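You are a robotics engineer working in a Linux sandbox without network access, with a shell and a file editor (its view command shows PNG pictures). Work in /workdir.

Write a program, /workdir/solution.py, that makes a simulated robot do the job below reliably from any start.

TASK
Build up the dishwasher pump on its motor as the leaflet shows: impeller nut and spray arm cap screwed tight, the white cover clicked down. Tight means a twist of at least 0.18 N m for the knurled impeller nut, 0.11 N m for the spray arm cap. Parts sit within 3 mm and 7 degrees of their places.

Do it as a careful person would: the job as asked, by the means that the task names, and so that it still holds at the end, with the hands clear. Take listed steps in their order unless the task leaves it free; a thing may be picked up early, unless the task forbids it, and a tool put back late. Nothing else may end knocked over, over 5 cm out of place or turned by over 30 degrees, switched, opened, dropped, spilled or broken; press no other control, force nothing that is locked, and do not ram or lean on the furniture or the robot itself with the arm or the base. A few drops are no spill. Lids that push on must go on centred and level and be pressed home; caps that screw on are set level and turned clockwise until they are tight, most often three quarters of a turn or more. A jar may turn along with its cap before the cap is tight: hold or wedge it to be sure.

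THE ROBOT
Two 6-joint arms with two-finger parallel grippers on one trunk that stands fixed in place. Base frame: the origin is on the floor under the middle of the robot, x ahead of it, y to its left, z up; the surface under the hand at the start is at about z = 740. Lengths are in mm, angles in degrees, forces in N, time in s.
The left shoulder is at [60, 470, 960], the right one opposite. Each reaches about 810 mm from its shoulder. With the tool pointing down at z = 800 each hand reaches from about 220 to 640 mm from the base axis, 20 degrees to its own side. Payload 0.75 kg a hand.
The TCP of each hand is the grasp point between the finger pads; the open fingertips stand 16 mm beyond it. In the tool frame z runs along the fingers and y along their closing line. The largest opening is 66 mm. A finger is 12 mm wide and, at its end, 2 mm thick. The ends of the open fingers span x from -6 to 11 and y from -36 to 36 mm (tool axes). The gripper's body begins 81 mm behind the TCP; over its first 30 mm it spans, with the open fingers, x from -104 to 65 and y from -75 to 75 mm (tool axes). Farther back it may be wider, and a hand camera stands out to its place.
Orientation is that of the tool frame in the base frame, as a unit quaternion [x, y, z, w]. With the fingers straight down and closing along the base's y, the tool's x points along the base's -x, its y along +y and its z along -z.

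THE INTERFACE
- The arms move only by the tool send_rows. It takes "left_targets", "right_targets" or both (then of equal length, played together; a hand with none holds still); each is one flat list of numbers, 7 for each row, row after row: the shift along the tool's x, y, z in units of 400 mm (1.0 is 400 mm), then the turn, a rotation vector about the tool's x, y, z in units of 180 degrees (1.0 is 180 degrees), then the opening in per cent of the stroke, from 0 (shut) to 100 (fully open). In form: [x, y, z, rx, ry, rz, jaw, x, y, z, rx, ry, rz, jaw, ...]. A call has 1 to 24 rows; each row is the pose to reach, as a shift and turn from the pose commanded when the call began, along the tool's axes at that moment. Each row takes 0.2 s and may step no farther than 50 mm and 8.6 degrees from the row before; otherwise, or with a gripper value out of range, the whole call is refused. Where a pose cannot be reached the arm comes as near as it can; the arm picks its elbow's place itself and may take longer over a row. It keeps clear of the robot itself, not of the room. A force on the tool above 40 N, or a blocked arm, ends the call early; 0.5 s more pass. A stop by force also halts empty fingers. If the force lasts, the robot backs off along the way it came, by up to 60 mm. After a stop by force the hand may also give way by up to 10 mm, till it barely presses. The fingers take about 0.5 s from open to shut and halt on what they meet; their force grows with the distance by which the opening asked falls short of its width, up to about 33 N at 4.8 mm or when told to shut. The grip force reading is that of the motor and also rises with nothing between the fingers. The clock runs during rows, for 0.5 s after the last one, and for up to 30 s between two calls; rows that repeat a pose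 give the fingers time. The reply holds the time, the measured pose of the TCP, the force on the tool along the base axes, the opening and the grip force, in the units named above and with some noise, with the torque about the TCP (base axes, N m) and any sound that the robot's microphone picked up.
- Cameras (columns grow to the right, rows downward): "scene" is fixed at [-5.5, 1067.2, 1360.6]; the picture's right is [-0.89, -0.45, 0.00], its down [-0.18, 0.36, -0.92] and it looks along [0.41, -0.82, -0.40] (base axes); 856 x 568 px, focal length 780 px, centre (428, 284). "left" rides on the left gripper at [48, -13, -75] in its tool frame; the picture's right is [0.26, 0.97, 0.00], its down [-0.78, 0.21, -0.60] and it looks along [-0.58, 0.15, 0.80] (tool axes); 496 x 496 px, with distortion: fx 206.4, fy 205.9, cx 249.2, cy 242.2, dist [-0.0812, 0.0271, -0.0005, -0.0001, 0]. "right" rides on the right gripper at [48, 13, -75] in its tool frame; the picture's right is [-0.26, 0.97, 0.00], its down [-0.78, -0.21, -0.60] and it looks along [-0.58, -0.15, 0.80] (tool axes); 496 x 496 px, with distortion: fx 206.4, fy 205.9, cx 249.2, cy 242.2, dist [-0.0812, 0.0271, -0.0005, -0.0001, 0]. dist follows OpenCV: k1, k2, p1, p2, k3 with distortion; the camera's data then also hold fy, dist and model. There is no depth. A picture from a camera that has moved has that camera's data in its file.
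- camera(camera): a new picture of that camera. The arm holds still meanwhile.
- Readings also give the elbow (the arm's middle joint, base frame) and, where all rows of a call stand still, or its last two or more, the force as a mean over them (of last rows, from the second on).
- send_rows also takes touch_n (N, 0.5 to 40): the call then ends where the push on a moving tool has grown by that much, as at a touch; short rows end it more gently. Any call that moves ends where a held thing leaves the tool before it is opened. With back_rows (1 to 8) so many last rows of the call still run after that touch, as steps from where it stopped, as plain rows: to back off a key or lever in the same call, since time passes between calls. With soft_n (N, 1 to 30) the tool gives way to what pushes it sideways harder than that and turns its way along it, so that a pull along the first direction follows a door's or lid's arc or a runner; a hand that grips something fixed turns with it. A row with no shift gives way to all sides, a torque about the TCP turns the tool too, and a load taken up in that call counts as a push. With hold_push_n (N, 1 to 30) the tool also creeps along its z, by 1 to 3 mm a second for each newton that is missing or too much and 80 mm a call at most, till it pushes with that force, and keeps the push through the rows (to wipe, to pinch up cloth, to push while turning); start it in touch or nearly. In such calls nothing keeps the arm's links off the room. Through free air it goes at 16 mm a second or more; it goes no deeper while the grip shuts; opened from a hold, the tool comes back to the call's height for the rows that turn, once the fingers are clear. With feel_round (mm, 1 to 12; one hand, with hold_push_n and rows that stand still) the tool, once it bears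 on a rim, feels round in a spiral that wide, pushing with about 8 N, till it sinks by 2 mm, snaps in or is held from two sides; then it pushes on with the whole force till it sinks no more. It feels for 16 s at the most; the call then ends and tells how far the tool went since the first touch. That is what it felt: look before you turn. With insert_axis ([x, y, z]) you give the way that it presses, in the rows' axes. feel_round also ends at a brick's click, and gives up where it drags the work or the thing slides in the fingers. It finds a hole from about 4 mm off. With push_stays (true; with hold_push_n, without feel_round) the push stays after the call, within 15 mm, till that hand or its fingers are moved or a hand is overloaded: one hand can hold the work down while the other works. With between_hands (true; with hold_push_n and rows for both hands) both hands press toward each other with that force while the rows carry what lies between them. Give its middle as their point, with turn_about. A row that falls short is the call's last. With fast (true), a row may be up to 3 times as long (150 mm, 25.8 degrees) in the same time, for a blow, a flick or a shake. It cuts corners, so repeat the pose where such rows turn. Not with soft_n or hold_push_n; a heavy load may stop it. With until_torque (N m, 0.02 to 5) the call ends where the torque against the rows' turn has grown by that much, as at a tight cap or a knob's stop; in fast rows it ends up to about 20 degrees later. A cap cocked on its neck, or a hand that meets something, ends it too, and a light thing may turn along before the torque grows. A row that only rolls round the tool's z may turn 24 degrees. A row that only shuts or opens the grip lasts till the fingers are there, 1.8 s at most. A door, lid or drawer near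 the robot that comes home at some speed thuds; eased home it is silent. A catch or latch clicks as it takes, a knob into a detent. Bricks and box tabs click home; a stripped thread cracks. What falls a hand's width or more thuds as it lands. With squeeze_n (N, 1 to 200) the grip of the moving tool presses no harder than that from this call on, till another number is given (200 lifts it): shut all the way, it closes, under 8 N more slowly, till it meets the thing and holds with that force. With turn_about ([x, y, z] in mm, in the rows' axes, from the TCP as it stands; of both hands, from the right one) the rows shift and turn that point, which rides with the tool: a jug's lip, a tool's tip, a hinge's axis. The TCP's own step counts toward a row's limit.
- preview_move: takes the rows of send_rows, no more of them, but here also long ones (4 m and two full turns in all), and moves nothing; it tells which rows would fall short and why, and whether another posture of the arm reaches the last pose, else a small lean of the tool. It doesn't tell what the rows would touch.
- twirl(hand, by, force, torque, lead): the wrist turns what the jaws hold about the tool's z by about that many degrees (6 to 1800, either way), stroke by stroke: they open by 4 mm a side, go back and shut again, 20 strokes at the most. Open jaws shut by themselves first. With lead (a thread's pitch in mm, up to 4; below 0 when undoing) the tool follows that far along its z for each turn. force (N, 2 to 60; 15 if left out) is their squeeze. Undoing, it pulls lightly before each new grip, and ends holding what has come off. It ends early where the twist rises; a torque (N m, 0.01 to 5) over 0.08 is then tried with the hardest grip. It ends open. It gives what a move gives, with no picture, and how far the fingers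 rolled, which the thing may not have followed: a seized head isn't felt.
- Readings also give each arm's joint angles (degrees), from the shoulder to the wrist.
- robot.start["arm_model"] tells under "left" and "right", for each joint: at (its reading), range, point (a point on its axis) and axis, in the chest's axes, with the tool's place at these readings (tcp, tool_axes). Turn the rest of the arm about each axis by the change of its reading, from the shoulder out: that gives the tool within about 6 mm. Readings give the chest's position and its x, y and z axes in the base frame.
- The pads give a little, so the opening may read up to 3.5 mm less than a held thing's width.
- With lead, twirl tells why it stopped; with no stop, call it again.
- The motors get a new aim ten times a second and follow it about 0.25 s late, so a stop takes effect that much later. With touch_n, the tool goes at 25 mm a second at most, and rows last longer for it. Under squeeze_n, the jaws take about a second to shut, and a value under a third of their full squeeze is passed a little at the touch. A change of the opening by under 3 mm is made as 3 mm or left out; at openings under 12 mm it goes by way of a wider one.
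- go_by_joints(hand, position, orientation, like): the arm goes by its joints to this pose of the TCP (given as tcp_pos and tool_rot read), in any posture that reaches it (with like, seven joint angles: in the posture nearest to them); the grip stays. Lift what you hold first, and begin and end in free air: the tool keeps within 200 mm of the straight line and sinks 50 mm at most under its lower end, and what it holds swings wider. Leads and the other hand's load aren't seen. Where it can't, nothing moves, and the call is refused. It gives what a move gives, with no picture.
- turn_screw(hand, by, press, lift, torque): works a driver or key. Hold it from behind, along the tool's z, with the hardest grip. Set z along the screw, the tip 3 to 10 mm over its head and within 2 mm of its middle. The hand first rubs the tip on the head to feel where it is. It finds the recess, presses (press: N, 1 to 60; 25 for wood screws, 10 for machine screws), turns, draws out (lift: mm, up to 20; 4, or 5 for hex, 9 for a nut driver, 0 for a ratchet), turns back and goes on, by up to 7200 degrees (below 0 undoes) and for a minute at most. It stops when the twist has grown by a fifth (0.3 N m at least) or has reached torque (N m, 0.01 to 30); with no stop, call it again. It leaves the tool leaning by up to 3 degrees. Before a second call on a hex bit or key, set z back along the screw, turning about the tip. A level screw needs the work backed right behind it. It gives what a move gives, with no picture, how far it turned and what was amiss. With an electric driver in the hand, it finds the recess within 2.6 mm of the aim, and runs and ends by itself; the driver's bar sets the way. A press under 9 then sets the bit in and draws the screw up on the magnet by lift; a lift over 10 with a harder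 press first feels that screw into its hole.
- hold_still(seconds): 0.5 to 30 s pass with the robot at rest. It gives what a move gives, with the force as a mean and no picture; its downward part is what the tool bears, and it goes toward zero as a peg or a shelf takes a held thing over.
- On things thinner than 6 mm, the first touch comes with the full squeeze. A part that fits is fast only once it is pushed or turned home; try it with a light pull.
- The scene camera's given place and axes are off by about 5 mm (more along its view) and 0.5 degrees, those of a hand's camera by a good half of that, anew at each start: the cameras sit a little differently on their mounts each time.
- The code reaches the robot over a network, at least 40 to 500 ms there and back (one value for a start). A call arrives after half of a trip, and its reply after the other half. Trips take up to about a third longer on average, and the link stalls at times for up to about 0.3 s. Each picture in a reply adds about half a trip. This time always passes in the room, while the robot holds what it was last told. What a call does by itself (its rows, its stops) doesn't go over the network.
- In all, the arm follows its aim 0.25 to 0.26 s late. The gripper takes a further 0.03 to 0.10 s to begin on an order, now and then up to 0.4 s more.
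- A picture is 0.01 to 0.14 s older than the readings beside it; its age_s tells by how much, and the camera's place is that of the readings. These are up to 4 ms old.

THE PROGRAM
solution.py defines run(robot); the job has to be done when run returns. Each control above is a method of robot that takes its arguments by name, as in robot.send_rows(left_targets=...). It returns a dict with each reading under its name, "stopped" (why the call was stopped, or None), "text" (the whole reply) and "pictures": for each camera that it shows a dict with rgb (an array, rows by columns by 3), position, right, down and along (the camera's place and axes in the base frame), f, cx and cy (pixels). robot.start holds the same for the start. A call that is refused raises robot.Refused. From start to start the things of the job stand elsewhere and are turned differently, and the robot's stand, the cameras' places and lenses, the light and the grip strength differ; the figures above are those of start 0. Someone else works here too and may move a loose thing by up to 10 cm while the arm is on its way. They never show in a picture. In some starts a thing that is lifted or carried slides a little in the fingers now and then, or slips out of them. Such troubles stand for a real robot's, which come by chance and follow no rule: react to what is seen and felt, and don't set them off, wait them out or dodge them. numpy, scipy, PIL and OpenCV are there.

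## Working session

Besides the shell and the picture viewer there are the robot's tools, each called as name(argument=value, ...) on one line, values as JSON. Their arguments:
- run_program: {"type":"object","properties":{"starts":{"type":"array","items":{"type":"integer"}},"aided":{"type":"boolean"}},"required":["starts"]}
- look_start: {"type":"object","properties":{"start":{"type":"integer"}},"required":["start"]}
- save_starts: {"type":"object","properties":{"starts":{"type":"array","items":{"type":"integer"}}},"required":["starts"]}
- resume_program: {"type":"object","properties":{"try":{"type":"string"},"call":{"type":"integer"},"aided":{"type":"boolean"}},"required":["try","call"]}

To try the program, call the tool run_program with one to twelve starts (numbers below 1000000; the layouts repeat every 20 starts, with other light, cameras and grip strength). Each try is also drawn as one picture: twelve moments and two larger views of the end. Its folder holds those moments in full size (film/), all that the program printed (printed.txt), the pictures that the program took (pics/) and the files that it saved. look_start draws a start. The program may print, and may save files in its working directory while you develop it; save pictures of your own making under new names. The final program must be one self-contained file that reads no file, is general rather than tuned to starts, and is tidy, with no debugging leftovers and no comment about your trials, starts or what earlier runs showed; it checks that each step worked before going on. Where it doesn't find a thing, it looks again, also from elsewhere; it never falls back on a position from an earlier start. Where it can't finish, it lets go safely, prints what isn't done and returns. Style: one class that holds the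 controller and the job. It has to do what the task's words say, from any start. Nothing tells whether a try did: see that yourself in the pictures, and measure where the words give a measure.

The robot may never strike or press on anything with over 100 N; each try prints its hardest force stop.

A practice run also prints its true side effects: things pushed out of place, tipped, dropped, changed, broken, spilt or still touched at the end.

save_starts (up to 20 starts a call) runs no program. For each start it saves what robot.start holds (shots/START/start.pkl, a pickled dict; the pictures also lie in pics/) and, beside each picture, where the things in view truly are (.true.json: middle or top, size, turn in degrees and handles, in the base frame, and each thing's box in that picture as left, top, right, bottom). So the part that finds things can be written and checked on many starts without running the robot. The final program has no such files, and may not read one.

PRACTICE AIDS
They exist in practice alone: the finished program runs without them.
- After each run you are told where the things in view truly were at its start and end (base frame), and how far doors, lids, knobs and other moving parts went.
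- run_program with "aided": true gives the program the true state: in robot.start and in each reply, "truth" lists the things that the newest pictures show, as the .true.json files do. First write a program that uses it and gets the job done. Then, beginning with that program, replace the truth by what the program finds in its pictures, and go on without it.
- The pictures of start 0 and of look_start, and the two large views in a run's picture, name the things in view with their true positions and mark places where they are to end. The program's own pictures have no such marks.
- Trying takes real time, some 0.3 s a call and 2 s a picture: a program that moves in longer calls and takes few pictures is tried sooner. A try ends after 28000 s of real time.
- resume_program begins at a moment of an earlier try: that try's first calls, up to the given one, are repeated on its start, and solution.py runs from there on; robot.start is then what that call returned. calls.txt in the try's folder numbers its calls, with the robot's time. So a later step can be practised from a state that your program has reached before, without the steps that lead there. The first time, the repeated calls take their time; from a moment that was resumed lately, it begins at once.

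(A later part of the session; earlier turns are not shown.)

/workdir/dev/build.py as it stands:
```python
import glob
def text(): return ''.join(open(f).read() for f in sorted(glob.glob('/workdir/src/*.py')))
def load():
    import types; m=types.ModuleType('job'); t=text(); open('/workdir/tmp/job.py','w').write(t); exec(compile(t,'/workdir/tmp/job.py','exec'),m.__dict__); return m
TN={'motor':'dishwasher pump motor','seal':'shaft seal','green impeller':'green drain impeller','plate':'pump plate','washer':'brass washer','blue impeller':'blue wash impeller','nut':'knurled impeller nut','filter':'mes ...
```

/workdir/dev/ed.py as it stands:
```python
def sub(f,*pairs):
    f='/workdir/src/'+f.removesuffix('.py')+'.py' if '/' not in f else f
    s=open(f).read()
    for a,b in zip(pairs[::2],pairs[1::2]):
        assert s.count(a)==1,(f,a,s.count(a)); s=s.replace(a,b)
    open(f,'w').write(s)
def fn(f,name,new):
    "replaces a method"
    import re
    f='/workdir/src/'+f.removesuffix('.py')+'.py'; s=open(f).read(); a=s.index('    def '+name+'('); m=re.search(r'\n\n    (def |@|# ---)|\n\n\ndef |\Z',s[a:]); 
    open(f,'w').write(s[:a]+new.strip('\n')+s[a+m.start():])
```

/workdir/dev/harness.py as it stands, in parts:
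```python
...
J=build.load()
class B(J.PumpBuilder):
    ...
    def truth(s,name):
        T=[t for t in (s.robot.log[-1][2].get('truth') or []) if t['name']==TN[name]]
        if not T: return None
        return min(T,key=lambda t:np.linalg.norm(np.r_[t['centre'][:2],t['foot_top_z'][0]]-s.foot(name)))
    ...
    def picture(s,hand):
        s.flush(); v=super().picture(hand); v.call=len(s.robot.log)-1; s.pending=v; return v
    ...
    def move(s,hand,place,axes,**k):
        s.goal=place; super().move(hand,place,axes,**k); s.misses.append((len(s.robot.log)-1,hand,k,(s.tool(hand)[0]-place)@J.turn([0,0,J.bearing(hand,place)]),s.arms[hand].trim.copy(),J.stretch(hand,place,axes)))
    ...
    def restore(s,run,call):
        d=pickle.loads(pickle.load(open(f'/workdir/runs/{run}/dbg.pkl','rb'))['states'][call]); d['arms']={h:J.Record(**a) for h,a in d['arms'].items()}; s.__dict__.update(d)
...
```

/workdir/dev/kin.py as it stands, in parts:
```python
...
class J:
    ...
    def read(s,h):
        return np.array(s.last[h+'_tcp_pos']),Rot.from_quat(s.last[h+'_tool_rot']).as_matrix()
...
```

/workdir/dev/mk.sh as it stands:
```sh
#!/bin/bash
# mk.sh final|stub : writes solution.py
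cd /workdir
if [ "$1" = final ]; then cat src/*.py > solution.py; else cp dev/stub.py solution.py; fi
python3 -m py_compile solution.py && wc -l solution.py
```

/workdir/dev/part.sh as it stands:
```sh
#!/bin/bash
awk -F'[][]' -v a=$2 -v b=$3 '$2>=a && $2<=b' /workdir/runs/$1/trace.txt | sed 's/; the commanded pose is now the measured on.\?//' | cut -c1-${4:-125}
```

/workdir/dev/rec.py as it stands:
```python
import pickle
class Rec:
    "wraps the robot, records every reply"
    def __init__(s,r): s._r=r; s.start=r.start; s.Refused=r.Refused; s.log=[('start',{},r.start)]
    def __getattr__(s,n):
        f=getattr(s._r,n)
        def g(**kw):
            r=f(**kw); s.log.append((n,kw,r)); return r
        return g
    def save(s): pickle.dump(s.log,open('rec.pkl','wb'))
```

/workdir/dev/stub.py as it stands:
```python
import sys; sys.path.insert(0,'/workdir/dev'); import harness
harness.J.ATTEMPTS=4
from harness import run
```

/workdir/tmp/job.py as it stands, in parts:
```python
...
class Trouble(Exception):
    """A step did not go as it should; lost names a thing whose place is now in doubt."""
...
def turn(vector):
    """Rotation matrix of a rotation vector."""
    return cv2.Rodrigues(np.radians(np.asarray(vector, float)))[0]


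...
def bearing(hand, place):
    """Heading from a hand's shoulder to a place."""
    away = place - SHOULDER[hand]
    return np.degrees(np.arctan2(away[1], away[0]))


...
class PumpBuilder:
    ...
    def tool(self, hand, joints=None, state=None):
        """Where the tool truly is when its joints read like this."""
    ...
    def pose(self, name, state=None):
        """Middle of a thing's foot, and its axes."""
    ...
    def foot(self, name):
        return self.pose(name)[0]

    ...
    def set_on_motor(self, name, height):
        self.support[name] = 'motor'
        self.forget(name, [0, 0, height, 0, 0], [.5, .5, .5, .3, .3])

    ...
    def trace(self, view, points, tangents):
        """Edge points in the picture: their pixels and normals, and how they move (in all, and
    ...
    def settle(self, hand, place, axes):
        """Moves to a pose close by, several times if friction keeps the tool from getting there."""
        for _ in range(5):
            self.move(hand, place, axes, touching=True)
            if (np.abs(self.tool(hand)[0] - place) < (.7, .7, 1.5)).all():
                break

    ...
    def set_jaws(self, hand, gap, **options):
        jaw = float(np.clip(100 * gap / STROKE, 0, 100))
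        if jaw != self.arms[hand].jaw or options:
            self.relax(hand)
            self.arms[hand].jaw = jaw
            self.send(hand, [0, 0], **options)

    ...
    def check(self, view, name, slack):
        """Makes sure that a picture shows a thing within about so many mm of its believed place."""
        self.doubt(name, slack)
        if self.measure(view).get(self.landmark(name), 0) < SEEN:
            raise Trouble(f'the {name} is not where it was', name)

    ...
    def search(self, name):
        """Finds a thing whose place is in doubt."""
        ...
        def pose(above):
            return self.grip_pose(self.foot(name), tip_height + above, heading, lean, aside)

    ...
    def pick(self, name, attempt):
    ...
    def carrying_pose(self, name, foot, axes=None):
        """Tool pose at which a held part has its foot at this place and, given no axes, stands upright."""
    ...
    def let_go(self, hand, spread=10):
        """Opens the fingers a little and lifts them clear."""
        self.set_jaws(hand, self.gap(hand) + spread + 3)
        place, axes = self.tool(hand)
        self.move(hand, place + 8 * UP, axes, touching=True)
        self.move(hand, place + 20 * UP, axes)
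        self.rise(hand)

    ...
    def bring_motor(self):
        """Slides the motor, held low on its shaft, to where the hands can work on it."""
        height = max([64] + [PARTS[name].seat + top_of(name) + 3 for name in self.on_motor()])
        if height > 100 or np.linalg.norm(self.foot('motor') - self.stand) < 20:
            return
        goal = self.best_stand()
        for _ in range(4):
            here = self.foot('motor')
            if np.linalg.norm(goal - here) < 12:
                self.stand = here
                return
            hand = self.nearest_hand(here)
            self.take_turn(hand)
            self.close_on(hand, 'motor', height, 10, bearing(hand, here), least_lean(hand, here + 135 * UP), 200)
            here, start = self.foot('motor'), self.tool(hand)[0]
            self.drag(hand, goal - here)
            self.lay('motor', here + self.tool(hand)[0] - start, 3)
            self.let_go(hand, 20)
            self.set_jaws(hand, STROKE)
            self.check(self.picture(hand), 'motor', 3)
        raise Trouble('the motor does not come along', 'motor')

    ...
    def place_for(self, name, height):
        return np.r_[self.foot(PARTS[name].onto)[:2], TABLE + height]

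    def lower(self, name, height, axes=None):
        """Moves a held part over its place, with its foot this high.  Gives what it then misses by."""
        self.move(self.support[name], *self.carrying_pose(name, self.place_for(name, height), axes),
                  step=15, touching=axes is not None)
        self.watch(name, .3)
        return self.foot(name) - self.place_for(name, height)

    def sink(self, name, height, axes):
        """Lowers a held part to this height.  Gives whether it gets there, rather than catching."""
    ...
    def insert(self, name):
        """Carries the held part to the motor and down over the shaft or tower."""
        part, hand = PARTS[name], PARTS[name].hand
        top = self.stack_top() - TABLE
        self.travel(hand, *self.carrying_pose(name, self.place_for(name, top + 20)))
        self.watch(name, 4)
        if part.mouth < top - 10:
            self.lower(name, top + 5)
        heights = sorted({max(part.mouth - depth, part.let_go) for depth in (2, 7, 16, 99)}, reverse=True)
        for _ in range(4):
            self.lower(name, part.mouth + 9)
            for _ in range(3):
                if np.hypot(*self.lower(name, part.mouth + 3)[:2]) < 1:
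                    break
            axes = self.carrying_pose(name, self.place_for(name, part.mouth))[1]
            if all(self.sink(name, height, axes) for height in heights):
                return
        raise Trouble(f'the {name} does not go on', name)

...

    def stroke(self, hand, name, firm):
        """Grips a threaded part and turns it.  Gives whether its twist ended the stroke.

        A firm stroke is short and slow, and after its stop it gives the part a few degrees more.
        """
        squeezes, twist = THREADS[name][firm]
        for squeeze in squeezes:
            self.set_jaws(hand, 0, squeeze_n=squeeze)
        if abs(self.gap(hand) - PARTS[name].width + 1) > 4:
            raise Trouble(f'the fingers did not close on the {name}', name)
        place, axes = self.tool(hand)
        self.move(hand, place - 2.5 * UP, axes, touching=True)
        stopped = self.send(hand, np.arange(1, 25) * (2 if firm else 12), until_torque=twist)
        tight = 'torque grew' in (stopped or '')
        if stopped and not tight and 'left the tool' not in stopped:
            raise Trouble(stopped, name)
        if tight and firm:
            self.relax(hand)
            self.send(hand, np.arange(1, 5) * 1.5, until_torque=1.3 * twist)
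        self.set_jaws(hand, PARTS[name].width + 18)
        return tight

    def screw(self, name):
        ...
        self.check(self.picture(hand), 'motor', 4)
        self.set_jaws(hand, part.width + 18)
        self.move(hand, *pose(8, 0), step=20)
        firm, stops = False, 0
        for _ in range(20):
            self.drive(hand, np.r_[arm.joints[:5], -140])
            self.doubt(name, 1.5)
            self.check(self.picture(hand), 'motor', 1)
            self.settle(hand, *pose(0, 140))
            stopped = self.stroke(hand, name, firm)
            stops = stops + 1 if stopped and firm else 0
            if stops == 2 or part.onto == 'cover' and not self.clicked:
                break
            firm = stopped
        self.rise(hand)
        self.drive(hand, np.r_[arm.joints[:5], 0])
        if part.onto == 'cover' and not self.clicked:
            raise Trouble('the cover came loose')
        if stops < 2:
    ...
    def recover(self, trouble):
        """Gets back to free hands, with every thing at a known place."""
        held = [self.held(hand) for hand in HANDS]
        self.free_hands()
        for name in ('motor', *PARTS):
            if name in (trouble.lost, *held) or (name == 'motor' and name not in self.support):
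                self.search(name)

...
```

```bash
cd /workdir; dev/part.sh 054_start79 218 276 90; echo; grep -E -- '->(107|105|103)' runs/054_start79/trace.txt | tail -12 | cut -c1-80; echo 81; dev/part.sh 054_start81 250 400 80 | grep -E -- '->(107|105|103)'; echo 72;  dev/part.sh 054_start72 150 215 80 | grep -E -- '->(1[01].|121)'
```

```text
[221]   84.6 187.6 3.8 t0.1 (84 188 4 t0) .76 m.00 g66.0 Fz1
[226]   84.6 187.7 3.8 t0.0 (84 188 4 t0) .68 m.00 g42.0 Fz0
[230]    shut 21.1 tool miss [ 0.1 -0.  -0.6] F [-0.6, 0.4, -0.1]
[233]   83.4 188.1 39.1 t0.8 (83 188 38 t0) .62 m.00 g21.1 Fz-3
[240]   0.4 -0.0 141.4 t0.2 (1 0 140 t0) .61 m.72 g21.1 Fz1
[242]   0.0 -0.1 131.2 t0.2 (0 -1 129 t0) .63 m.77 g21.1 Fz1 ->132
[244]   -0.9 -0.5 125.2 t0.3 (0 -1 124 t0) .64 m.78 g21.1 Fz1 ->126
[246]   0.2 -0.6 120.8 t0.2 (1 -1 119 t0) .61 m.76 g21.1 Fz2 ->121
[248]   0.1 -0.3 115.6 t0.2 (1 -1 114 t0) .64 m.73 g21.1 Fz1 ->116
[250]   -0.6 0.6 109.5 t4.0 (0 0 104 t11) .52 m.73 g20.9 Fz6 ->107 SHIFT[-0.4  0.6  1.7]0.
[253]   -0.5 0.2 130.2 t7.2 (1 -1 126 t7) .64 m.76 g20.9 Fz-1 ->132 SHIFT[-0.4  0.7 -0.7]0
[255]   -0.8 -0.7 125.8 t0.1 (0 -2 124 t1) .55 m.74 g20.9 Fz-1 ->126
[257]   0.2 0.4 126.9 t0.1 (1 -1 125 t1) .56 m.72 g20.9 Fz-1 ->126
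[259]   -0.8 0.7 119.9 t4.3 (0 -1 117 t3) .58 m.70 g20.7 Fz0 ->121 SHIFT[-0.4  0.6  0.4]0.
[261]   -0.9 0.6 115.0 t4.5 (0 -1 112 t4) .62 m.68 g20.7 Fz1 ->116
[263]   -0.8 0.9 111.7 t8.6 (1 -1 108 t7) .59 m.66 g20.7 Fz10 ->107 SHIFT[-0.5  0.8  0.5]0
[266]   -0.1 0.7 132.3 t2.2 (1 -1 130 t1) .68 m.61 g20.7 Fz-2 ->132 SHIFT[-0.3  0.6  0.6]0
[268]   -0.5 -0.0 126.7 t0.3 (1 -2 125 t1) .66 m.66 g20.7 Fz-2 ->126
[270]   -0.4 -0.4 123.6 t0.1 (1 -2 122 t1) .66 m.65 g20.7 Fz8 ->121
[272]   0.4 -0.3 133.8 t1.9 (2 -2 132 t1) .71 m.60 g20.7 Fz-2 ->132 SHIFT[-0.1  0.3  0.2]0
[274]   -0.7 -0.5 126.8 t0.2 (1 -2 125 t1) .67 m.67 g20.7 Fz-0 ->126
[276]   0.2 -0.1 123.6 t0.3 (2 -2 122 t1) .63 m.66 g20.7 Fz9 ->121
[276] TROUBLE the washer does not go on

[105]   0.3 -0.6 107.2 t0.2 (-1 0 109 t0) .40 m.71 g26.9 Fz2 ->107
[155]   0.3 -0.1 106.7 t0.1 (0 0 105 t1) .61 m.72 g19.0 Fz1 ->107
[250]   -0.6 0.6 109.5 t4.0 (0 0 104 t11) .52 m.73 g20.9 Fz6 ->107 SHIFT[-0.4  0
[263]   -0.8 0.9 111.7 t8.6 (1 -1 108 t7) .59 m.66 g20.7 Fz10 ->107 SHIFT[-0.5  
[331]   0.0 -0.2 111.4 t3.7 (1 -1 108 t7) .57 m.74 g20.7 Fz8 ->107 SHIFT[-0.2  0
[409]   0.3 -0.7 110.2 t4.3 (0 -1 109 t6) .58 m.74 g21.1 Fz7 ->107 SHIFT[ 0.   0
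[420]   -1.1 1.1 111.8 t8.2 (1 -1 108 t7) .62 m.66 g21.1 Fz6 ->107 SHIFT[-1.2  1
[493]   0.1 -0.6 110.7 t4.5 (0 -1 108 t6) .65 m.74 g21.1 Fz7 ->107 SHIFT[-0.2  0
[504]   -0.6 0.1 110.9 t8.3 (0 -1 107 t9) .60 m.72 g21.1 Fz7 ->107 SHIFT[-0.3  0
[515]   -0.6 0.1 111.1 t6.6 (0 -1 108 t7) .57 m.66 g21.1 Fz7 ->107 SHIFT[-0.5  0
[526]   -0.8 0.7 111.2 t6.4 (0 -1 108 t6) .53 m.61 g21.1 Fz8 ->107 SHIFT[-0.5  0
81
[292]   -0.8 0.4 111.3 t10.3 (1 0 107 t9) .69 m.69 g21.1 Fz6 ->107 SHIFT[-1.2  1
[303]   -0.6 0.4 111.8 t7.0 (1 -1 108 t7) .62 m.68 g21.1 Fz8 ->107 SHIFT[-0.6  0
[314]   -0.5 0.6 111.5 t5.4 (1 0 108 t7) .47 m.60 g20.8 Fz7 ->107 SHIFT[-0.5  0.
[325]   -0.9 1.3 112.3 t2.7 (2 -1 110 t2) .56 m.60 g20.8 Fz11 ->107 SHIFT[-0.5  
[378]   -0.6 0.6 107.4 t5.5 (0 0 102 t11) .61 m.69 g20.5 Fz6 ->107 SHIFT[-0.2  0
72
[162]   0.4 -1.0 120.0 t0.0 (0 -1 119 t0) .71 m.72 g18.6 Fz1 ->121
[164]   0.5 -0.7 116.8 t0.2 (0 -1 115 t0) .72 m.74 g18.6 Fz-0 ->116
[166]   1.0 -1.4 112.0 t0.5 (0 -2 111 t0) .67 m.75 g18.6 Fz9 ->107
[175]   0.7 -0.6 119.3 t0.2 (0 -1 118 t1) .68 m.74 g18.6 Fz0 ->121
[177]   1.1 -1.1 118.6 t0.1 (1 -1 117 t0) .68 m.75 g18.6 Fz0 ->116
[179]   1.0 -1.0 117.1 t0.2 (1 -1 116 t0) .68 m.74 g18.6 Fz0 ->114
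[181]   0.5 -0.8 112.2 t1.4 (1 -2 109 t2) .71 m.75 g18.9 Fz11 ->107 SHIFT[-0.8  
[192]   0.5 -1.6 122.9 t0.4 (0 -2 120 t1) .68 m.75 g18.6 Fz6 ->121
[194]   0.3 -0.9 114.9 t0.3 (0 -2 112 t2) .70 m.73 g18.6 Fz0 ->116
[196]   0.7 -1.5 112.5 t0.4 (1 -2 109 t2) .63 m.76 g18.6 Fz8 ->107
[207]   0.6 -1.0 118.7 t0.2 (0 -1 115 t2) .62 m.64 g18.6 Fz1 ->121
[209]   -0.3 -0.4 116.4 t0.2 (-1 -1 113 t2) .63 m.74 g18.6 Fz-2 ->116
[211]   -0.1 -0.1 111.7 t2.7 (0 -2 108 t3) .71 m.75 g18.9 Fz10 ->107 SHIFT[-0.7 
```

```bash
cd /workdir && cat > dev/x_drop.py <<'E'
import harness; from harness import *
def make_job(RUN,CALL,name,cases):
    def job(b):
        b.restore(RUN,CALL); b.cur=name; hand=J.PARTS[name].hand
        R=J.turn([0,0,J.bearing(hand,b.foot('motor'))])
        def tr():
            t=b.truth(name); m=b.truth('motor'); return '(%d %d %d t%d)'%(t['centre'][0]-m['centre'][0],t['centre'][1]-m['centre'][1],t['foot_top_z'][0]-740,t['tilt']) if t and m else '?'
        for dr,dt,depth in cases:
            try:
                if b.support[name]!=hand: b.pick(name,0)
                axes=b.carrying_pose(name,b.place_for(name,123))[1]
                for h in (118,115,depth):
                    b.move(hand,*b.carrying_pose(name,b.place_for(name,h)+R@[dr,dt,0],axes),step=15,touching=True)
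                    b.picture(hand)
                a=tr(); F=b.reply[hand+'_contact_force']
                b.set_on_motor(name,J.PARTS[name].seat); b.let_go(hand); b.set_jaws(hand,66); v=b.picture(hand); b.check(v,'motor',1.5)
                print(dr,dt,depth,a,'Fz%.0f'%F[2],'->',tr())
                t=b.truth(name); b.set_on_motor(name,t['foot_top_z'][0]-740)
            except J.Trouble as e:
                print(dr,dt,depth,e); b.recover(e)
    return job
E
cat > solution.py <<'E'
import sys; sys.path.insert(0,'/workdir/dev'); import harness, x_drop
C=[(2,0,107),(2,0,114),(3,0,107),(-3,0,114),(-3,0,107),(0,3,114),(0,3,107),(0,-3,107),(1,0,107),(4,0,114),(2,2,107),(1,0,114)]
def run(robot): harness.run(robot,x_drop.make_job('054_start79',247,'washer',C),247)
E
```

```text
(no output)
```

resume_program(try="054_start79", call=247, aided=true)

```text
start 79: the program ran to its end; ended at 512 s after 335 calls; force stops 0; side effects: none; picture: runs/055_start79/film.png
truly, at the start (base frame, mm): dishwasher pump motor middle [450.0, 45.0, 801.0], turned 89.0 degrees; shaft seal middle [360.0, 207.0, 748.0], turned -90.0 degrees; green drain impeller middle [345.0, 282.0, 758.0], turned -5.0 degrees; pump plate middle [364.0, 397.0, 750.0], turned 134.0 degrees; brass washer middle [430.0, 207.0, 748.0], turned -90.0 degrees; blue wash impeller middle [515.0, 237.0, 754.0], turned -90.0 degrees; mesh filter middle [529.0, 402.0, 766.0], turned 87.0 degrees; red bearing ring middle [440.0, -126.0, 748.0], turned -88.0 degrees; red bearing ring middle [348.0, -228.0, 748.0], turned -103.0 degrees; spray arm middle [476.0, -309.0, 753.0], turned 2.0 degrees; knurled impeller nut middle [595.0, 237.0, 750.0], turned -90.0 degrees; pump cover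 middle [551.0, -162.0, 795.0], turned -88.0 degrees; spray arm cap middle [361.0, -168.0, 757.0], turned -88.0 degrees; spray arm tray middle [473.0, -224.0, 746.0], turned -88.0 degrees; wide pump tray middle [475.0, 322.0, 746.0], turned -90.0 degrees
truly, at the end (base frame, mm): dishwasher pump motor middle [346.0, 19.0, 801.0], turned 116.0 degrees; green drain impeller middle [346.0, 19.0, 809.0], turned -29.0 degrees; pump plate middle [345.0, 20.0, 816.0], turned 90.0 degrees; brass washer middle [345.0, 19.0, 828.0], turned -94.0 degrees; blue wash impeller middle [515.0, 237.0, 754.0], turned -90.0 degrees; mesh filter middle [529.0, 402.0, 766.0], turned 87.0 degrees; red bearing ring middle [440.0, -126.0, 748.0], turned -88.0 degrees; red bearing ring middle [348.0, -228.0, 748.0], turned -103.0 degrees; spray arm middle [476.0, -309.0, 753.0], turned 2.0 degrees; knurled impeller nut middle [595.0, 237.0, 750.0], turned -90.0 degrees; pump cover middle [551.0, -162.0, 795.0], turned -88.0 degrees; spray arm cap middle [361.0, -168.0, 757.0], turned -88.0 degrees; spray arm tray middle [473.0, -224.0, 746.0], turned -88.0 degrees; wide pump tray middle [475.0, 322.0, 746.0], turned -90.0 degrees; ginger tin middle [435.0, -685.0, 778.0], turned -95.0 degrees; nutmeg tin middle [515.0, -685.0, 778.0], turned -84.0 degrees
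2 0 107 (0 -1 107 t9) Fz7 -> (0 0 84 t0)
2 0 114 (1 -1 111 t1) Fz3 -> (0 0 84 t0)
3 0 107 (0 -1 106 t10) Fz6 -> (0 0 84 t0)
-3 0 114 (-1 1 112 t1) Fz-0 -> (0 0 84 t0)
-3 0 107 (0 0 104 t2) Fz1 -> (0 0 84 t0)
0 3 114 (1 1 112 t1) Fz-1 -> (0 0 84 t0)
0 3 107 (1 0 110 t2) Fz9 -> (0 0 84 t0)
0 -3 107 (0 -1 109 t5) Fz12 -> (0 0 84 t0)
1 0 107 (0 -1 107 t9) Fz7 -> (0 0 84 t0)
4 0 114 (1 -1 113 t1) Fz3 -> (0 0 84 t0)
2 2 107 (1 -1 109 t4) Fz7 -> (0 0 84 t0)
1 0 114 (1 -1 111 t1) Fz2 -> (-1 0 84 t0)
calls 583 clock 512.1 cpu 9
```

```bash
cd /workdir && sed -n '163,165p' runs/054_start72/calls.txt; cat > solution.py <<'E'
import sys; sys.path.insert(0,'/workdir/dev'); import harness, x_drop
C=[(2,0,107),(2,0,114),(3,0,107),(-3,0,114),(-3,0,107),(0,3,114),(0,3,107),(0,-3,107),(1,0,107),(4,0,114),(2,2,107),(1,0,114)]
def run(robot): harness.run(robot,x_drop.make_job('054_start72',163,'green impeller',C),163)
E
```

```text
163 153.4 s go_by_joints
164 153.6 s camera
165 154.6 s go_by_joints
```

resume_program(try="054_start72", call=163, aided=true)

```text
start 72: the program ran to its end; ended at 428 s after 348 calls; force stops 0; side effects: none; picture: runs/056_start72/film.png
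truly, at the start (base frame, mm): dishwasher pump motor middle [424.0, -51.0, 801.0], turned 142.0 degrees; shaft seal middle [369.0, 115.0, 748.0], turned -89.0 degrees; green drain impeller middle [364.0, 213.0, 758.0], turned -83.0 degrees; pump plate middle [391.0, 305.0, 750.0], turned -89.0 degrees; brass washer middle [439.0, 116.0, 748.0], turned -89.0 degrees; blue wash impeller middle [523.0, 147.0, 754.0], turned -89.0 degrees; mesh filter middle [574.0, 292.0, 766.0], turned 150.0 degrees; red bearing ring middle [461.0, -235.0, 748.0], turned -90.0 degrees; red bearing ring middle [351.0, -333.0, 748.0], turned 12.0 degrees; spray arm middle [499.0, -450.0, 753.0], turned -169.0 degrees; knurled impeller nut middle [603.0, 148.0, 750.0], turned -89.0 degrees; pump cover middle [571.0, -274.0, 795.0], turned -90.0 degrees; spray arm cap middle [381.0, -275.0, 757.0], turned -90.0 degrees; wide pump tray middle [482.0, 232.0, 746.0], turned -89.0 degrees; spray arm tray middle [492.0, -335.0, 746.0], turned -90.0 degrees
truly, at the end (base frame, mm): dishwasher pump motor middle [338.0, -15.0, 801.0], turned 130.0 degrees; green drain impeller middle [338.0, -15.0, 810.0], turned -103.0 degrees; pump plate middle [391.0, 305.0, 750.0], turned -89.0 degrees; brass washer middle [439.0, 116.0, 748.0], turned -89.0 degrees; blue wash impeller middle [523.0, 147.0, 754.0], turned -89.0 degrees; mesh filter middle [574.0, 292.0, 766.0], turned 150.0 degrees; red bearing ring middle [461.0, -235.0, 748.0], turned -90.0 degrees; red bearing ring middle [351.0, -333.0, 748.0], turned 12.0 degrees; spray arm middle [499.0, -450.0, 753.0], turned -169.0 degrees; knurled impeller nut middle [603.0, 148.0, 750.0], turned -89.0 degrees; pump cover middle [571.0,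 -274.0, 795.0], turned -90.0 degrees; spray arm cap middle [381.0, -275.0, 757.0], turned -90.0 degrees; wide pump tray middle [482.0, 231.0, 746.0], turned -89.0 degrees; spray arm tray middle [492.0, -335.0, 746.0], turned -90.0 degrees; pump leaflet middle [770.0, -52.0, 873.0], turned -90.0 degrees
2 0 107 (1 -2 108 t3) Fz10 -> (0 0 55 t0)
2 0 114 (1 -2 114 t0) Fz2 -> (0 0 55 t0)
3 0 107 (1 -2 107 t4) Fz7 -> (0 0 55 t0)
-3 0 114 (-1 0 114 t1) Fz0 -> (0 0 55 t0)
-3 0 107 (-1 0 106 t2) Fz2 -> (0 0 55 t0)
0 3 114 (1 0 113 t1) Fz0 -> (0 0 55 t0)
0 3 107 (1 -1 108 t3) Fz12 -> (0 0 55 t0)
0 -3 107 (0 -2 108 t3) Fz10 -> (0 0 55 t0)
1 0 107 (0 -2 109 t2) Fz8 -> (0 0 55 t0)
4 0 114 (0 -2 110 t1) Fz3 -> (0 -1 55 t0)
2 2 107 (1 -2 110 t1) Fz8 -> (0 -1 55 t0)
1 0 114 (1 -2 112 t1) Fz-1 -> (0 0 55 t0)
calls 512 clock 428.1 cpu 9
```

```bash
cd /workdir/dev && python3 - <<'E'
from ed import *
fn('e_job','sink','''    def sink(self, name, heights, axes):
        """Lowers a held part through these heights till it catches.  Gives how high its foot then is."""
        for height in heights:
            for extra in (0, 2, 4):
                miss = self.lower(name, height - extra, axes)[2] - extra
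                if miss < 2.2 or self.reply[self.support[name] + '_contact_force'][2] > 4:
                    break
            if miss > 2.2:
                break
        return height + miss
''')
sub('e_job','''        """Carries the held part to the motor and down over the shaft or tower."""''','''        """Carries the held part to the motor and down over the shaft or tower.

        A part that catches when it is well on slides the rest of the way once it is let go.
        """''','''        for _ in range(4):
            self.lower(name, part.mouth + 9)''','''        well_on = part.mouth - (.5 if name in THREADS else 6)
        for _ in range(4):
            self.lower(name, part.mouth + 9)''','''            if all(self.sink(name, height, axes) for height in heights):
''','''            if self.sink(name, heights, axes) < well_on:
''')
E
cd ..; for r in 054_start74 054_start73 053_start78; do echo == $r; n=$(grep -n 'pop' runs/$r/trace.txt | head -1 | cut -d: -f1); sed -n "$((n-7)),$((n+1))p" runs/$r/trace.txt | cut -c1-150; done
```

```text
== 054_start74
[854]    shut 39.6 tool miss [ 0.4 -0.6  0.4] F [-0.4, 0.4, 0.1]
[856]    stroke 288 T [0.01, 0.04, 0.05] F [1.1, -1.9, 1.4] [  1.   -0.  185.2] gap 39.6 yaw 60.0
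[860]   0.1 -0.6 169.5 t0.2 (0 0 170 t0) .64 m.77 g57.6 Fz-2
[865]    shut 39.4 tool miss [ 0.6 -0.6  0.3] F [1.3, -2.3, 0.0]
[867]    stroke 287 T [0.02, 0.03, 0.04] F [2.3, -4.5, 3.9] [  1.3  -0.8 185. ] gap 38.5 yaw 141.0
[871]   0.2 -0.8 168.4 t0.6 (0 0 168 t0) .68 m.76 g57.5 Fz-1
[877]    shut 39.7 tool miss [ 0.2 -1.6  0.7] F [0.7, -1.9, -0.1]
[879]   STOP  ['heard: pop']
[879]    stroke 287 T [-0.01, 0.0, 0.03] F [-0.7, 2.6, -0.1] [  0.8  -1.  186.4] gap 38.5 yaw -128.0
== 054_start73
[825]    shut 39.6 tool miss [ 1.1 -0.6 -0.6] F [-0.7, -2.2, 0.3]
[827]    stroke 287 T [0.03, -0.06, 0.04] F [-0.7, 0.3, -0.3] [  0.5   0.7 183.6] gap 38.4 yaw 100.0
[831]   0.7 -0.1 169.3 t0.5 (0 0 170 t0) .46 m.78 g57.6 Fz0
[835]    shut 39.6 tool miss [ 1.4 -0.6 -0.5] F [-1.9, -1.5, -0.3]
[837]    stroke 287 T [-0.07, 0.13, 0.04] F [0.3, -0.1, 1.8] [  0.7  -0.7 183.9] gap 39.6 yaw 172.0
[841]   1.0 -0.3 167.9 t0.8 (0 0 168 t0) .56 m.77 g57.6 Fz0
[844]    shut 38.4 tool miss [ 1.8 -0.9  1.6] F [2.1, 2.7, 4.5]
[846]   STOP  ['heard: pop']
[846]    stroke 288 T [0.01, 0.01, -0.01] F [-2.7, -3.5, 0.3] [  1.5  -0.6 188.4] gap 38.4 yaw -109.0
== 053_start78
[938]    shut 39.8 tool miss [0.3 1.  2.4] F [0.2, 0.9, 0.4]
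[940]    stroke 287 T [0.02, -0.05, 0.03] F [-1.9, -3.5, 2.2] [ -0.2   0.3 187.9] gap 39.4 yaw 93.0
[944]   0.7 0.1 169.2 t0.7 (0 0 170 t0) .60 m.80 g57.5 Fz1
[948]    shut 38.8 tool miss [-0.9  0.9  0.5] F [0.6, 1.4, 0.4]
[950]    stroke 287 T [-0.04, 0.03, 0.06] F [-0.2, -0.5, 2.9] [ -0.5   1.1 186.9] gap 38.8 yaw 166.0
[954]   0.7 0.2 167.8 t0.6 (0 0 168 t0) .61 m.79 g57.8 Fz-1
[957]    shut 39.4 tool miss [0.9 1.1 1.4] F [0.8, 0.5, -0.2]
[959]   STOP  ['heard: pop']
[959]    stroke 287 T [-0.1, 0.05, 0.05] F [-0.3, 0.4, 1.2] [  0.4   1.3 186.7] gap 38.4 yaw -105.0
```

```bash
cd /workdir && cat > dev/t21.py <<'E'
"cap strokes: roll, cap yaw less cover yaw, cover yaw, torque"
import sys,pickle,re
for run in sys.argv[1:]:
    L=pickle.load(open(f'/workdir/runs/{run}/rec.pkl','rb')); T=open(f'/workdir/runs/{run}/trace.txt').read(); a=int(re.search(r'\[(\d+)\] screw cap',T).group(1)); o=[]
    def y(i):
        d={t['name']:t['yaw'] for t in L[i][2].get('truth') or []}; c,v=d.get('spray arm cap'),d.get('pump cover')
        return '?' if c is None or v is None else '%d|%d'%((c-v+180)%360-180,v)
    o.append(y(a))
    for m in re.finditer(r'\[(\d+)\]    stroke (-?\d+) T \[.*?, .*?, (.*?)\]',T):
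        i=int(m.group(1))
        if i>a: o.append('%s:%s%s%s'%(m.group(2),y(i),'S' if L[i][2]['stopped'] else '','POP' if 'pop' in L[i][2]['text'].partition('heard')[2] else ''))
    print(run[4:],*o)
E
python3 dev/t21.py 054_start74 054_start73 053_start78 054_start81 054_start72 054_start75 054_start76 054_start77 053_start70 053_start67 053_start68 053_start83 052_start62 052_start65 052_start66
```

```text
start74 -15|-60 288:48|-60 288:120|-60 287:-159|-60 287:22|-150POP 63:-17|-149S 2:-20|-149S 9:-29|-149S 0:-29|-149S 3:-29|-149S 1:-29|-149S
start73 -9|-59 287:70|-59 287:159|-59 287:-129|-59 288:55|-164POP 71:11|-164S 11:0|-164S 5:-5|-164 2:-7|-164S 3:-10|-164S
start78 -12|-53 288:68|-53 287:146|-53 287:-141|-53 287:15|-120POP 34:4|-120S 10:-6|-120S 5:-11|-120 1:-12|-120S 2:-12|-120S
start81 -13|-66 287:63|-66 287:137|-66 287:-147|-66 214:6|-66S 12:-6|-66S 5:-11|-66 2:-13|-66S 0:-13|-66S
start72 -11|-52 287:68|-52 287:140|-52 287:-142|-52 251:-22|-52S 22:-44|-52S 0:-44|-52S 2:-44|-52S 1:-44|-52S
start75 -15|-63 288:54|-63 287:129|-63 288:-157|-63 220:-14|-63S 17:-30|-63S 0:-30|-63S 1:-29|-63S 5:-30|-63S
start76 -13|-62 288:57|-62 287:142|-62 35:114|-62S 287:-163|-62 209:-20|-62S 3:-23|-62S 5:-28|-62 4:-28|-62S 1:-28|-62S
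start77 -15|-57 287:56|-57 287:137|-57 288:-146|-57 233:-21|-57S 10:-31|-57S 0:-31|-57S 3:-30|-57S 1:-31|-57S
start70 -11|-57 287:70|-57 287:145|-57 287:-139|-57 254:-13|-57S 4:-17|-57S 5:-21|-57 4:-25|-57S 0:-25|-57S
start67 -16|-64 287:54|-64 287:127|-64 287:-156|-64 225:-13|-64S 19:-31|-64S 0:-31|-64S 1:-31|-64S 1:-31|-64S
start68 -16|-62 287:54|-62 287:127|-62 288:-158|-62 219:-17|-62S 15:-32|-62S 0:-32|-62S 3:-32|-62S 2:-32|-62S
start83 -14|-66 287:56|-66 288:131|-66 287:-153|-66 238:-19|-66S 2:-21|-66S 5:-25|-66S 3:-26|-66S 4:-28|-66S
start62 -12|-61 287:68|-61 287:137|-61 288:-132|-61 256:-6|-61S 10:-16|-61S 5:-21|-61 7:-27|-61S 0:-27|-61S
start65 -20|-51 287:55|-51 287:128|-51 288:-156|-51 224:-23|-51S 3:-26|-51S 5:-31|-51 4:-35|-51S 0:-35|-51S
start66 -14|-62 288:55|-62 287:143|-62 254:-95|-62S 287:-6|-62 28:-14|-62S 16:-29|-62S 0:-29|-62S 2:-29|-62S 2:-29|-62S
```

```bash
cd /workdir && cat > dev/t22.py <<'E'
"long cap strokes: miss after the shut, force and tool offset after the stroke"
import sys,re,numpy as np
for run in sys.argv[1:]:
    T=open(f'/workdir/runs/{run}/trace.txt').read(); T=T[T.index('screw cap'):]; o=[]
    for m in list(re.finditer(r'shut ([\d.]+) tool miss \[(.*?)\] F \[(.*?)\]\n(.*STOP.*\n)?.*stroke (\d+) T \[(.*?)\] F \[(.*?)\] \[(.*?)\] gap ([\d.]+)',T))[:4]:
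        f=lambda s:np.array(s.replace(',',' ').split(),float)
        o.append('%.1f z%.0f F%.0f/%.0f%s'%(np.hypot(*f(m.group(2))[:2]),f(m.group(8))[2]-180,np.hypot(*f(m.group(7))[:2]),f(m.group(7))[2],' POP' if 'pop' in (m.group(4) or '').partition('[\'')[2] else ''))
    print(run[4:],' | '.join(o))
E
python3 dev/t22.py 054_start74 054_start73 053_start78 054_start81 054_start72 054_start75 054_start76 054_start77 053_start70 053_start67 053_start68 053_start83 052_start62 052_start65 052_start66; cat dev/x_cycle.py
```

```text
start74 1.8 z4 F3/1 | 0.7 z5 F2/1 | 0.8 z5 F5/4 | 1.6 z6 F3/-0 POP
start73 1.3 z7 F1/-0 | 1.3 z4 F1/-0 | 1.5 z4 F0/2 | 2.0 z8 F4/0 POP
start78 1.0 z5 F0/1 | 1.0 z8 F4/2 | 1.3 z7 F1/3 | 1.4 z7 F0/1 POP
start81 1.2 z3 F1/-0 | 0.4 z6 F3/5 | 0.1 z6 F1/2 | 0.6 z6 F3/1
start72 0.6 z4 F4/-0 | 0.4 z6 F3/0 | 0.6 z6 F1/-1 | 0.9 z5 F3/-0
start75 1.0 z6 F0/2 | 0.4 z4 F4/4 | 1.6 z6 F1/3 | 0.6 z7 F3/0
start76 0.7 z4 F1/-1 | 0.6 z6 F2/0 | 1.5 z10 F3/-3 | 0.1 z3 F1/1
start77 0.9 z5 F4/4 | 0.7 z6 F4/3 | 0.4 z5 F2/0 | 0.3 z6 F1/-0
start70 1.0 z7 F2/-1 | 1.3 z5 F1/-0 | 0.9 z3 F3/-0 | 1.0 z6 F2/1
start67 0.9 z6 F3/3 | 0.3 z6 F4/1 | 0.4 z6 F5/3 | 0.4 z6 F1/3
start68 0.9 z7 F1/-0 | 0.8 z6 F3/-0 | 1.1 z7 F4/0 | 0.4 z7 F3/0
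start83 0.5 z2 F4/5 | 1.0 z5 F6/4 | 1.5 z7 F1/0 | 0.5 z5 F2/-1
start62 0.4 z4 F2/3 | 1.1 z4 F3/0 | 2.7 z3 F1/4 | 0.6 z5 F3/1
start65 1.0 z6 F1/-1 | 1.2 z6 F3/-1 | 1.1 z5 F2/2 | 1.9 z9 F1/1
start66 0.9 z7 F2/1 | 1.1 z5 F2/-1 | 0.7 z6 F1/0 | 0.6 z3 F0/-0
import sys; sys.path.insert(0,'/workdir/dev'); import harness
import numpy as np
J=harness.J
def undo(b,name):
    part=J.PARTS[name]; h=b.nearest_hand(b.foot('motor')); arm=b.arms[h]; head=J.bearing(h,b.foot('motor')); b.say('undo')
    pose=lambda a,r:(np.r_[b.foot(name)[:2],740+part.seat+26+a],J.pointing(head+r,0))
    b.travel(h,*pose(45,0)); b.check(b.picture(h),'motor',4); b.set_jaws(h,part.width+18); b.move(h,*pose(8,0),step=20)
    for k in range(6):
        b.drive(h,np.r_[arm.joints[:5],140]); b.doubt(name,2); b.check(b.picture(h),'motor',1); b.settle(h,*pose(0,-140))
        b.set_jaws(h,0,squeeze_n=3)
        if k==0: b.set_jaws(h,0,squeeze_n=20)
        b.send(h,-np.arange(1,25)*(2 if k==0 else 12),until_torque=1); b.set_jaws(h,part.width+18)
    b.rise(h); b.drive(h,np.r_[arm.joints[:5],0]); b.set_on_motor(name,part.let_go)
def make(run,call,n):
    def job(b):
        b.restore(run,call); b.cur='cap'
        for k in range(n):
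            for _ in range(3):
                try:
                    if not b.clicked: b.click_down()
                    b.screw('cap'); break
                except J.Trouble: pass
            if k<n-1: undo(b,'cap')
    return lambda robot: harness.run(robot,job,call)
```

```bash
cd /workdir/dev && python3 - <<'E'
from ed import *
sub('e_job','''    def stroke(self, hand, name, firm):
        """Grips a threaded part and turns it.  Gives whether its twist ended the stroke.

        A firm stroke is short and slow, and after its stop it gives the part a few degrees more.
        """
        squeezes, twist = THREADS[name][firm]
        for squeeze in squeezes:
            self.set_jaws(hand, 0, squeeze_n=squeeze)
        if abs(self.gap(hand) - PARTS[name].width + 1) > 4:
            raise Trouble(f'the fingers did not close on the {name}', name)
        place, axes = self.tool(hand)
''','''    def grip_on_axis(self, hand, name, place, axes, squeezes):
        """Takes hold of a threaded part, anew if the tool is off its axis and would swing it around."""
        for _ in range(4):
            self.set_jaws(hand, PARTS[name].width + 18)
            self.settle(hand, place, axes)
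            self.set_jaws(hand, 0, squeeze_n=squeezes[0])
            if np.hypot(*(self.tool(hand)[0] - place)[:2]) < 1.1:
                break
        for squeeze in squeezes[1:]:
            self.set_jaws(hand, 0, squeeze_n=squeeze)
        if abs(self.gap(hand) - PARTS[name].width + 1) > 4:
            raise Trouble(f'the fingers did not close on the {name}', name)

    def stroke(self, hand, name, firm, pose):
        """Grips a threaded part and turns it.  Gives whether its twist ended the stroke.

        A firm stroke is short and slow, and after its stop it gives the part a few degrees more.
        """
        squeezes, twist = THREADS[name][firm]
        self.grip_on_axis(hand, name, *pose, squeezes)
        place, axes = self.tool(hand)
''','''            self.settle(hand, *pose(0, 140))
            stopped = self.stroke(hand, name, firm)
''','''            stopped = self.stroke(hand, name, firm, pose(0, 140))
''')
E
cd ..; dev/mk.sh stub
```

```text
3 solution.py
```

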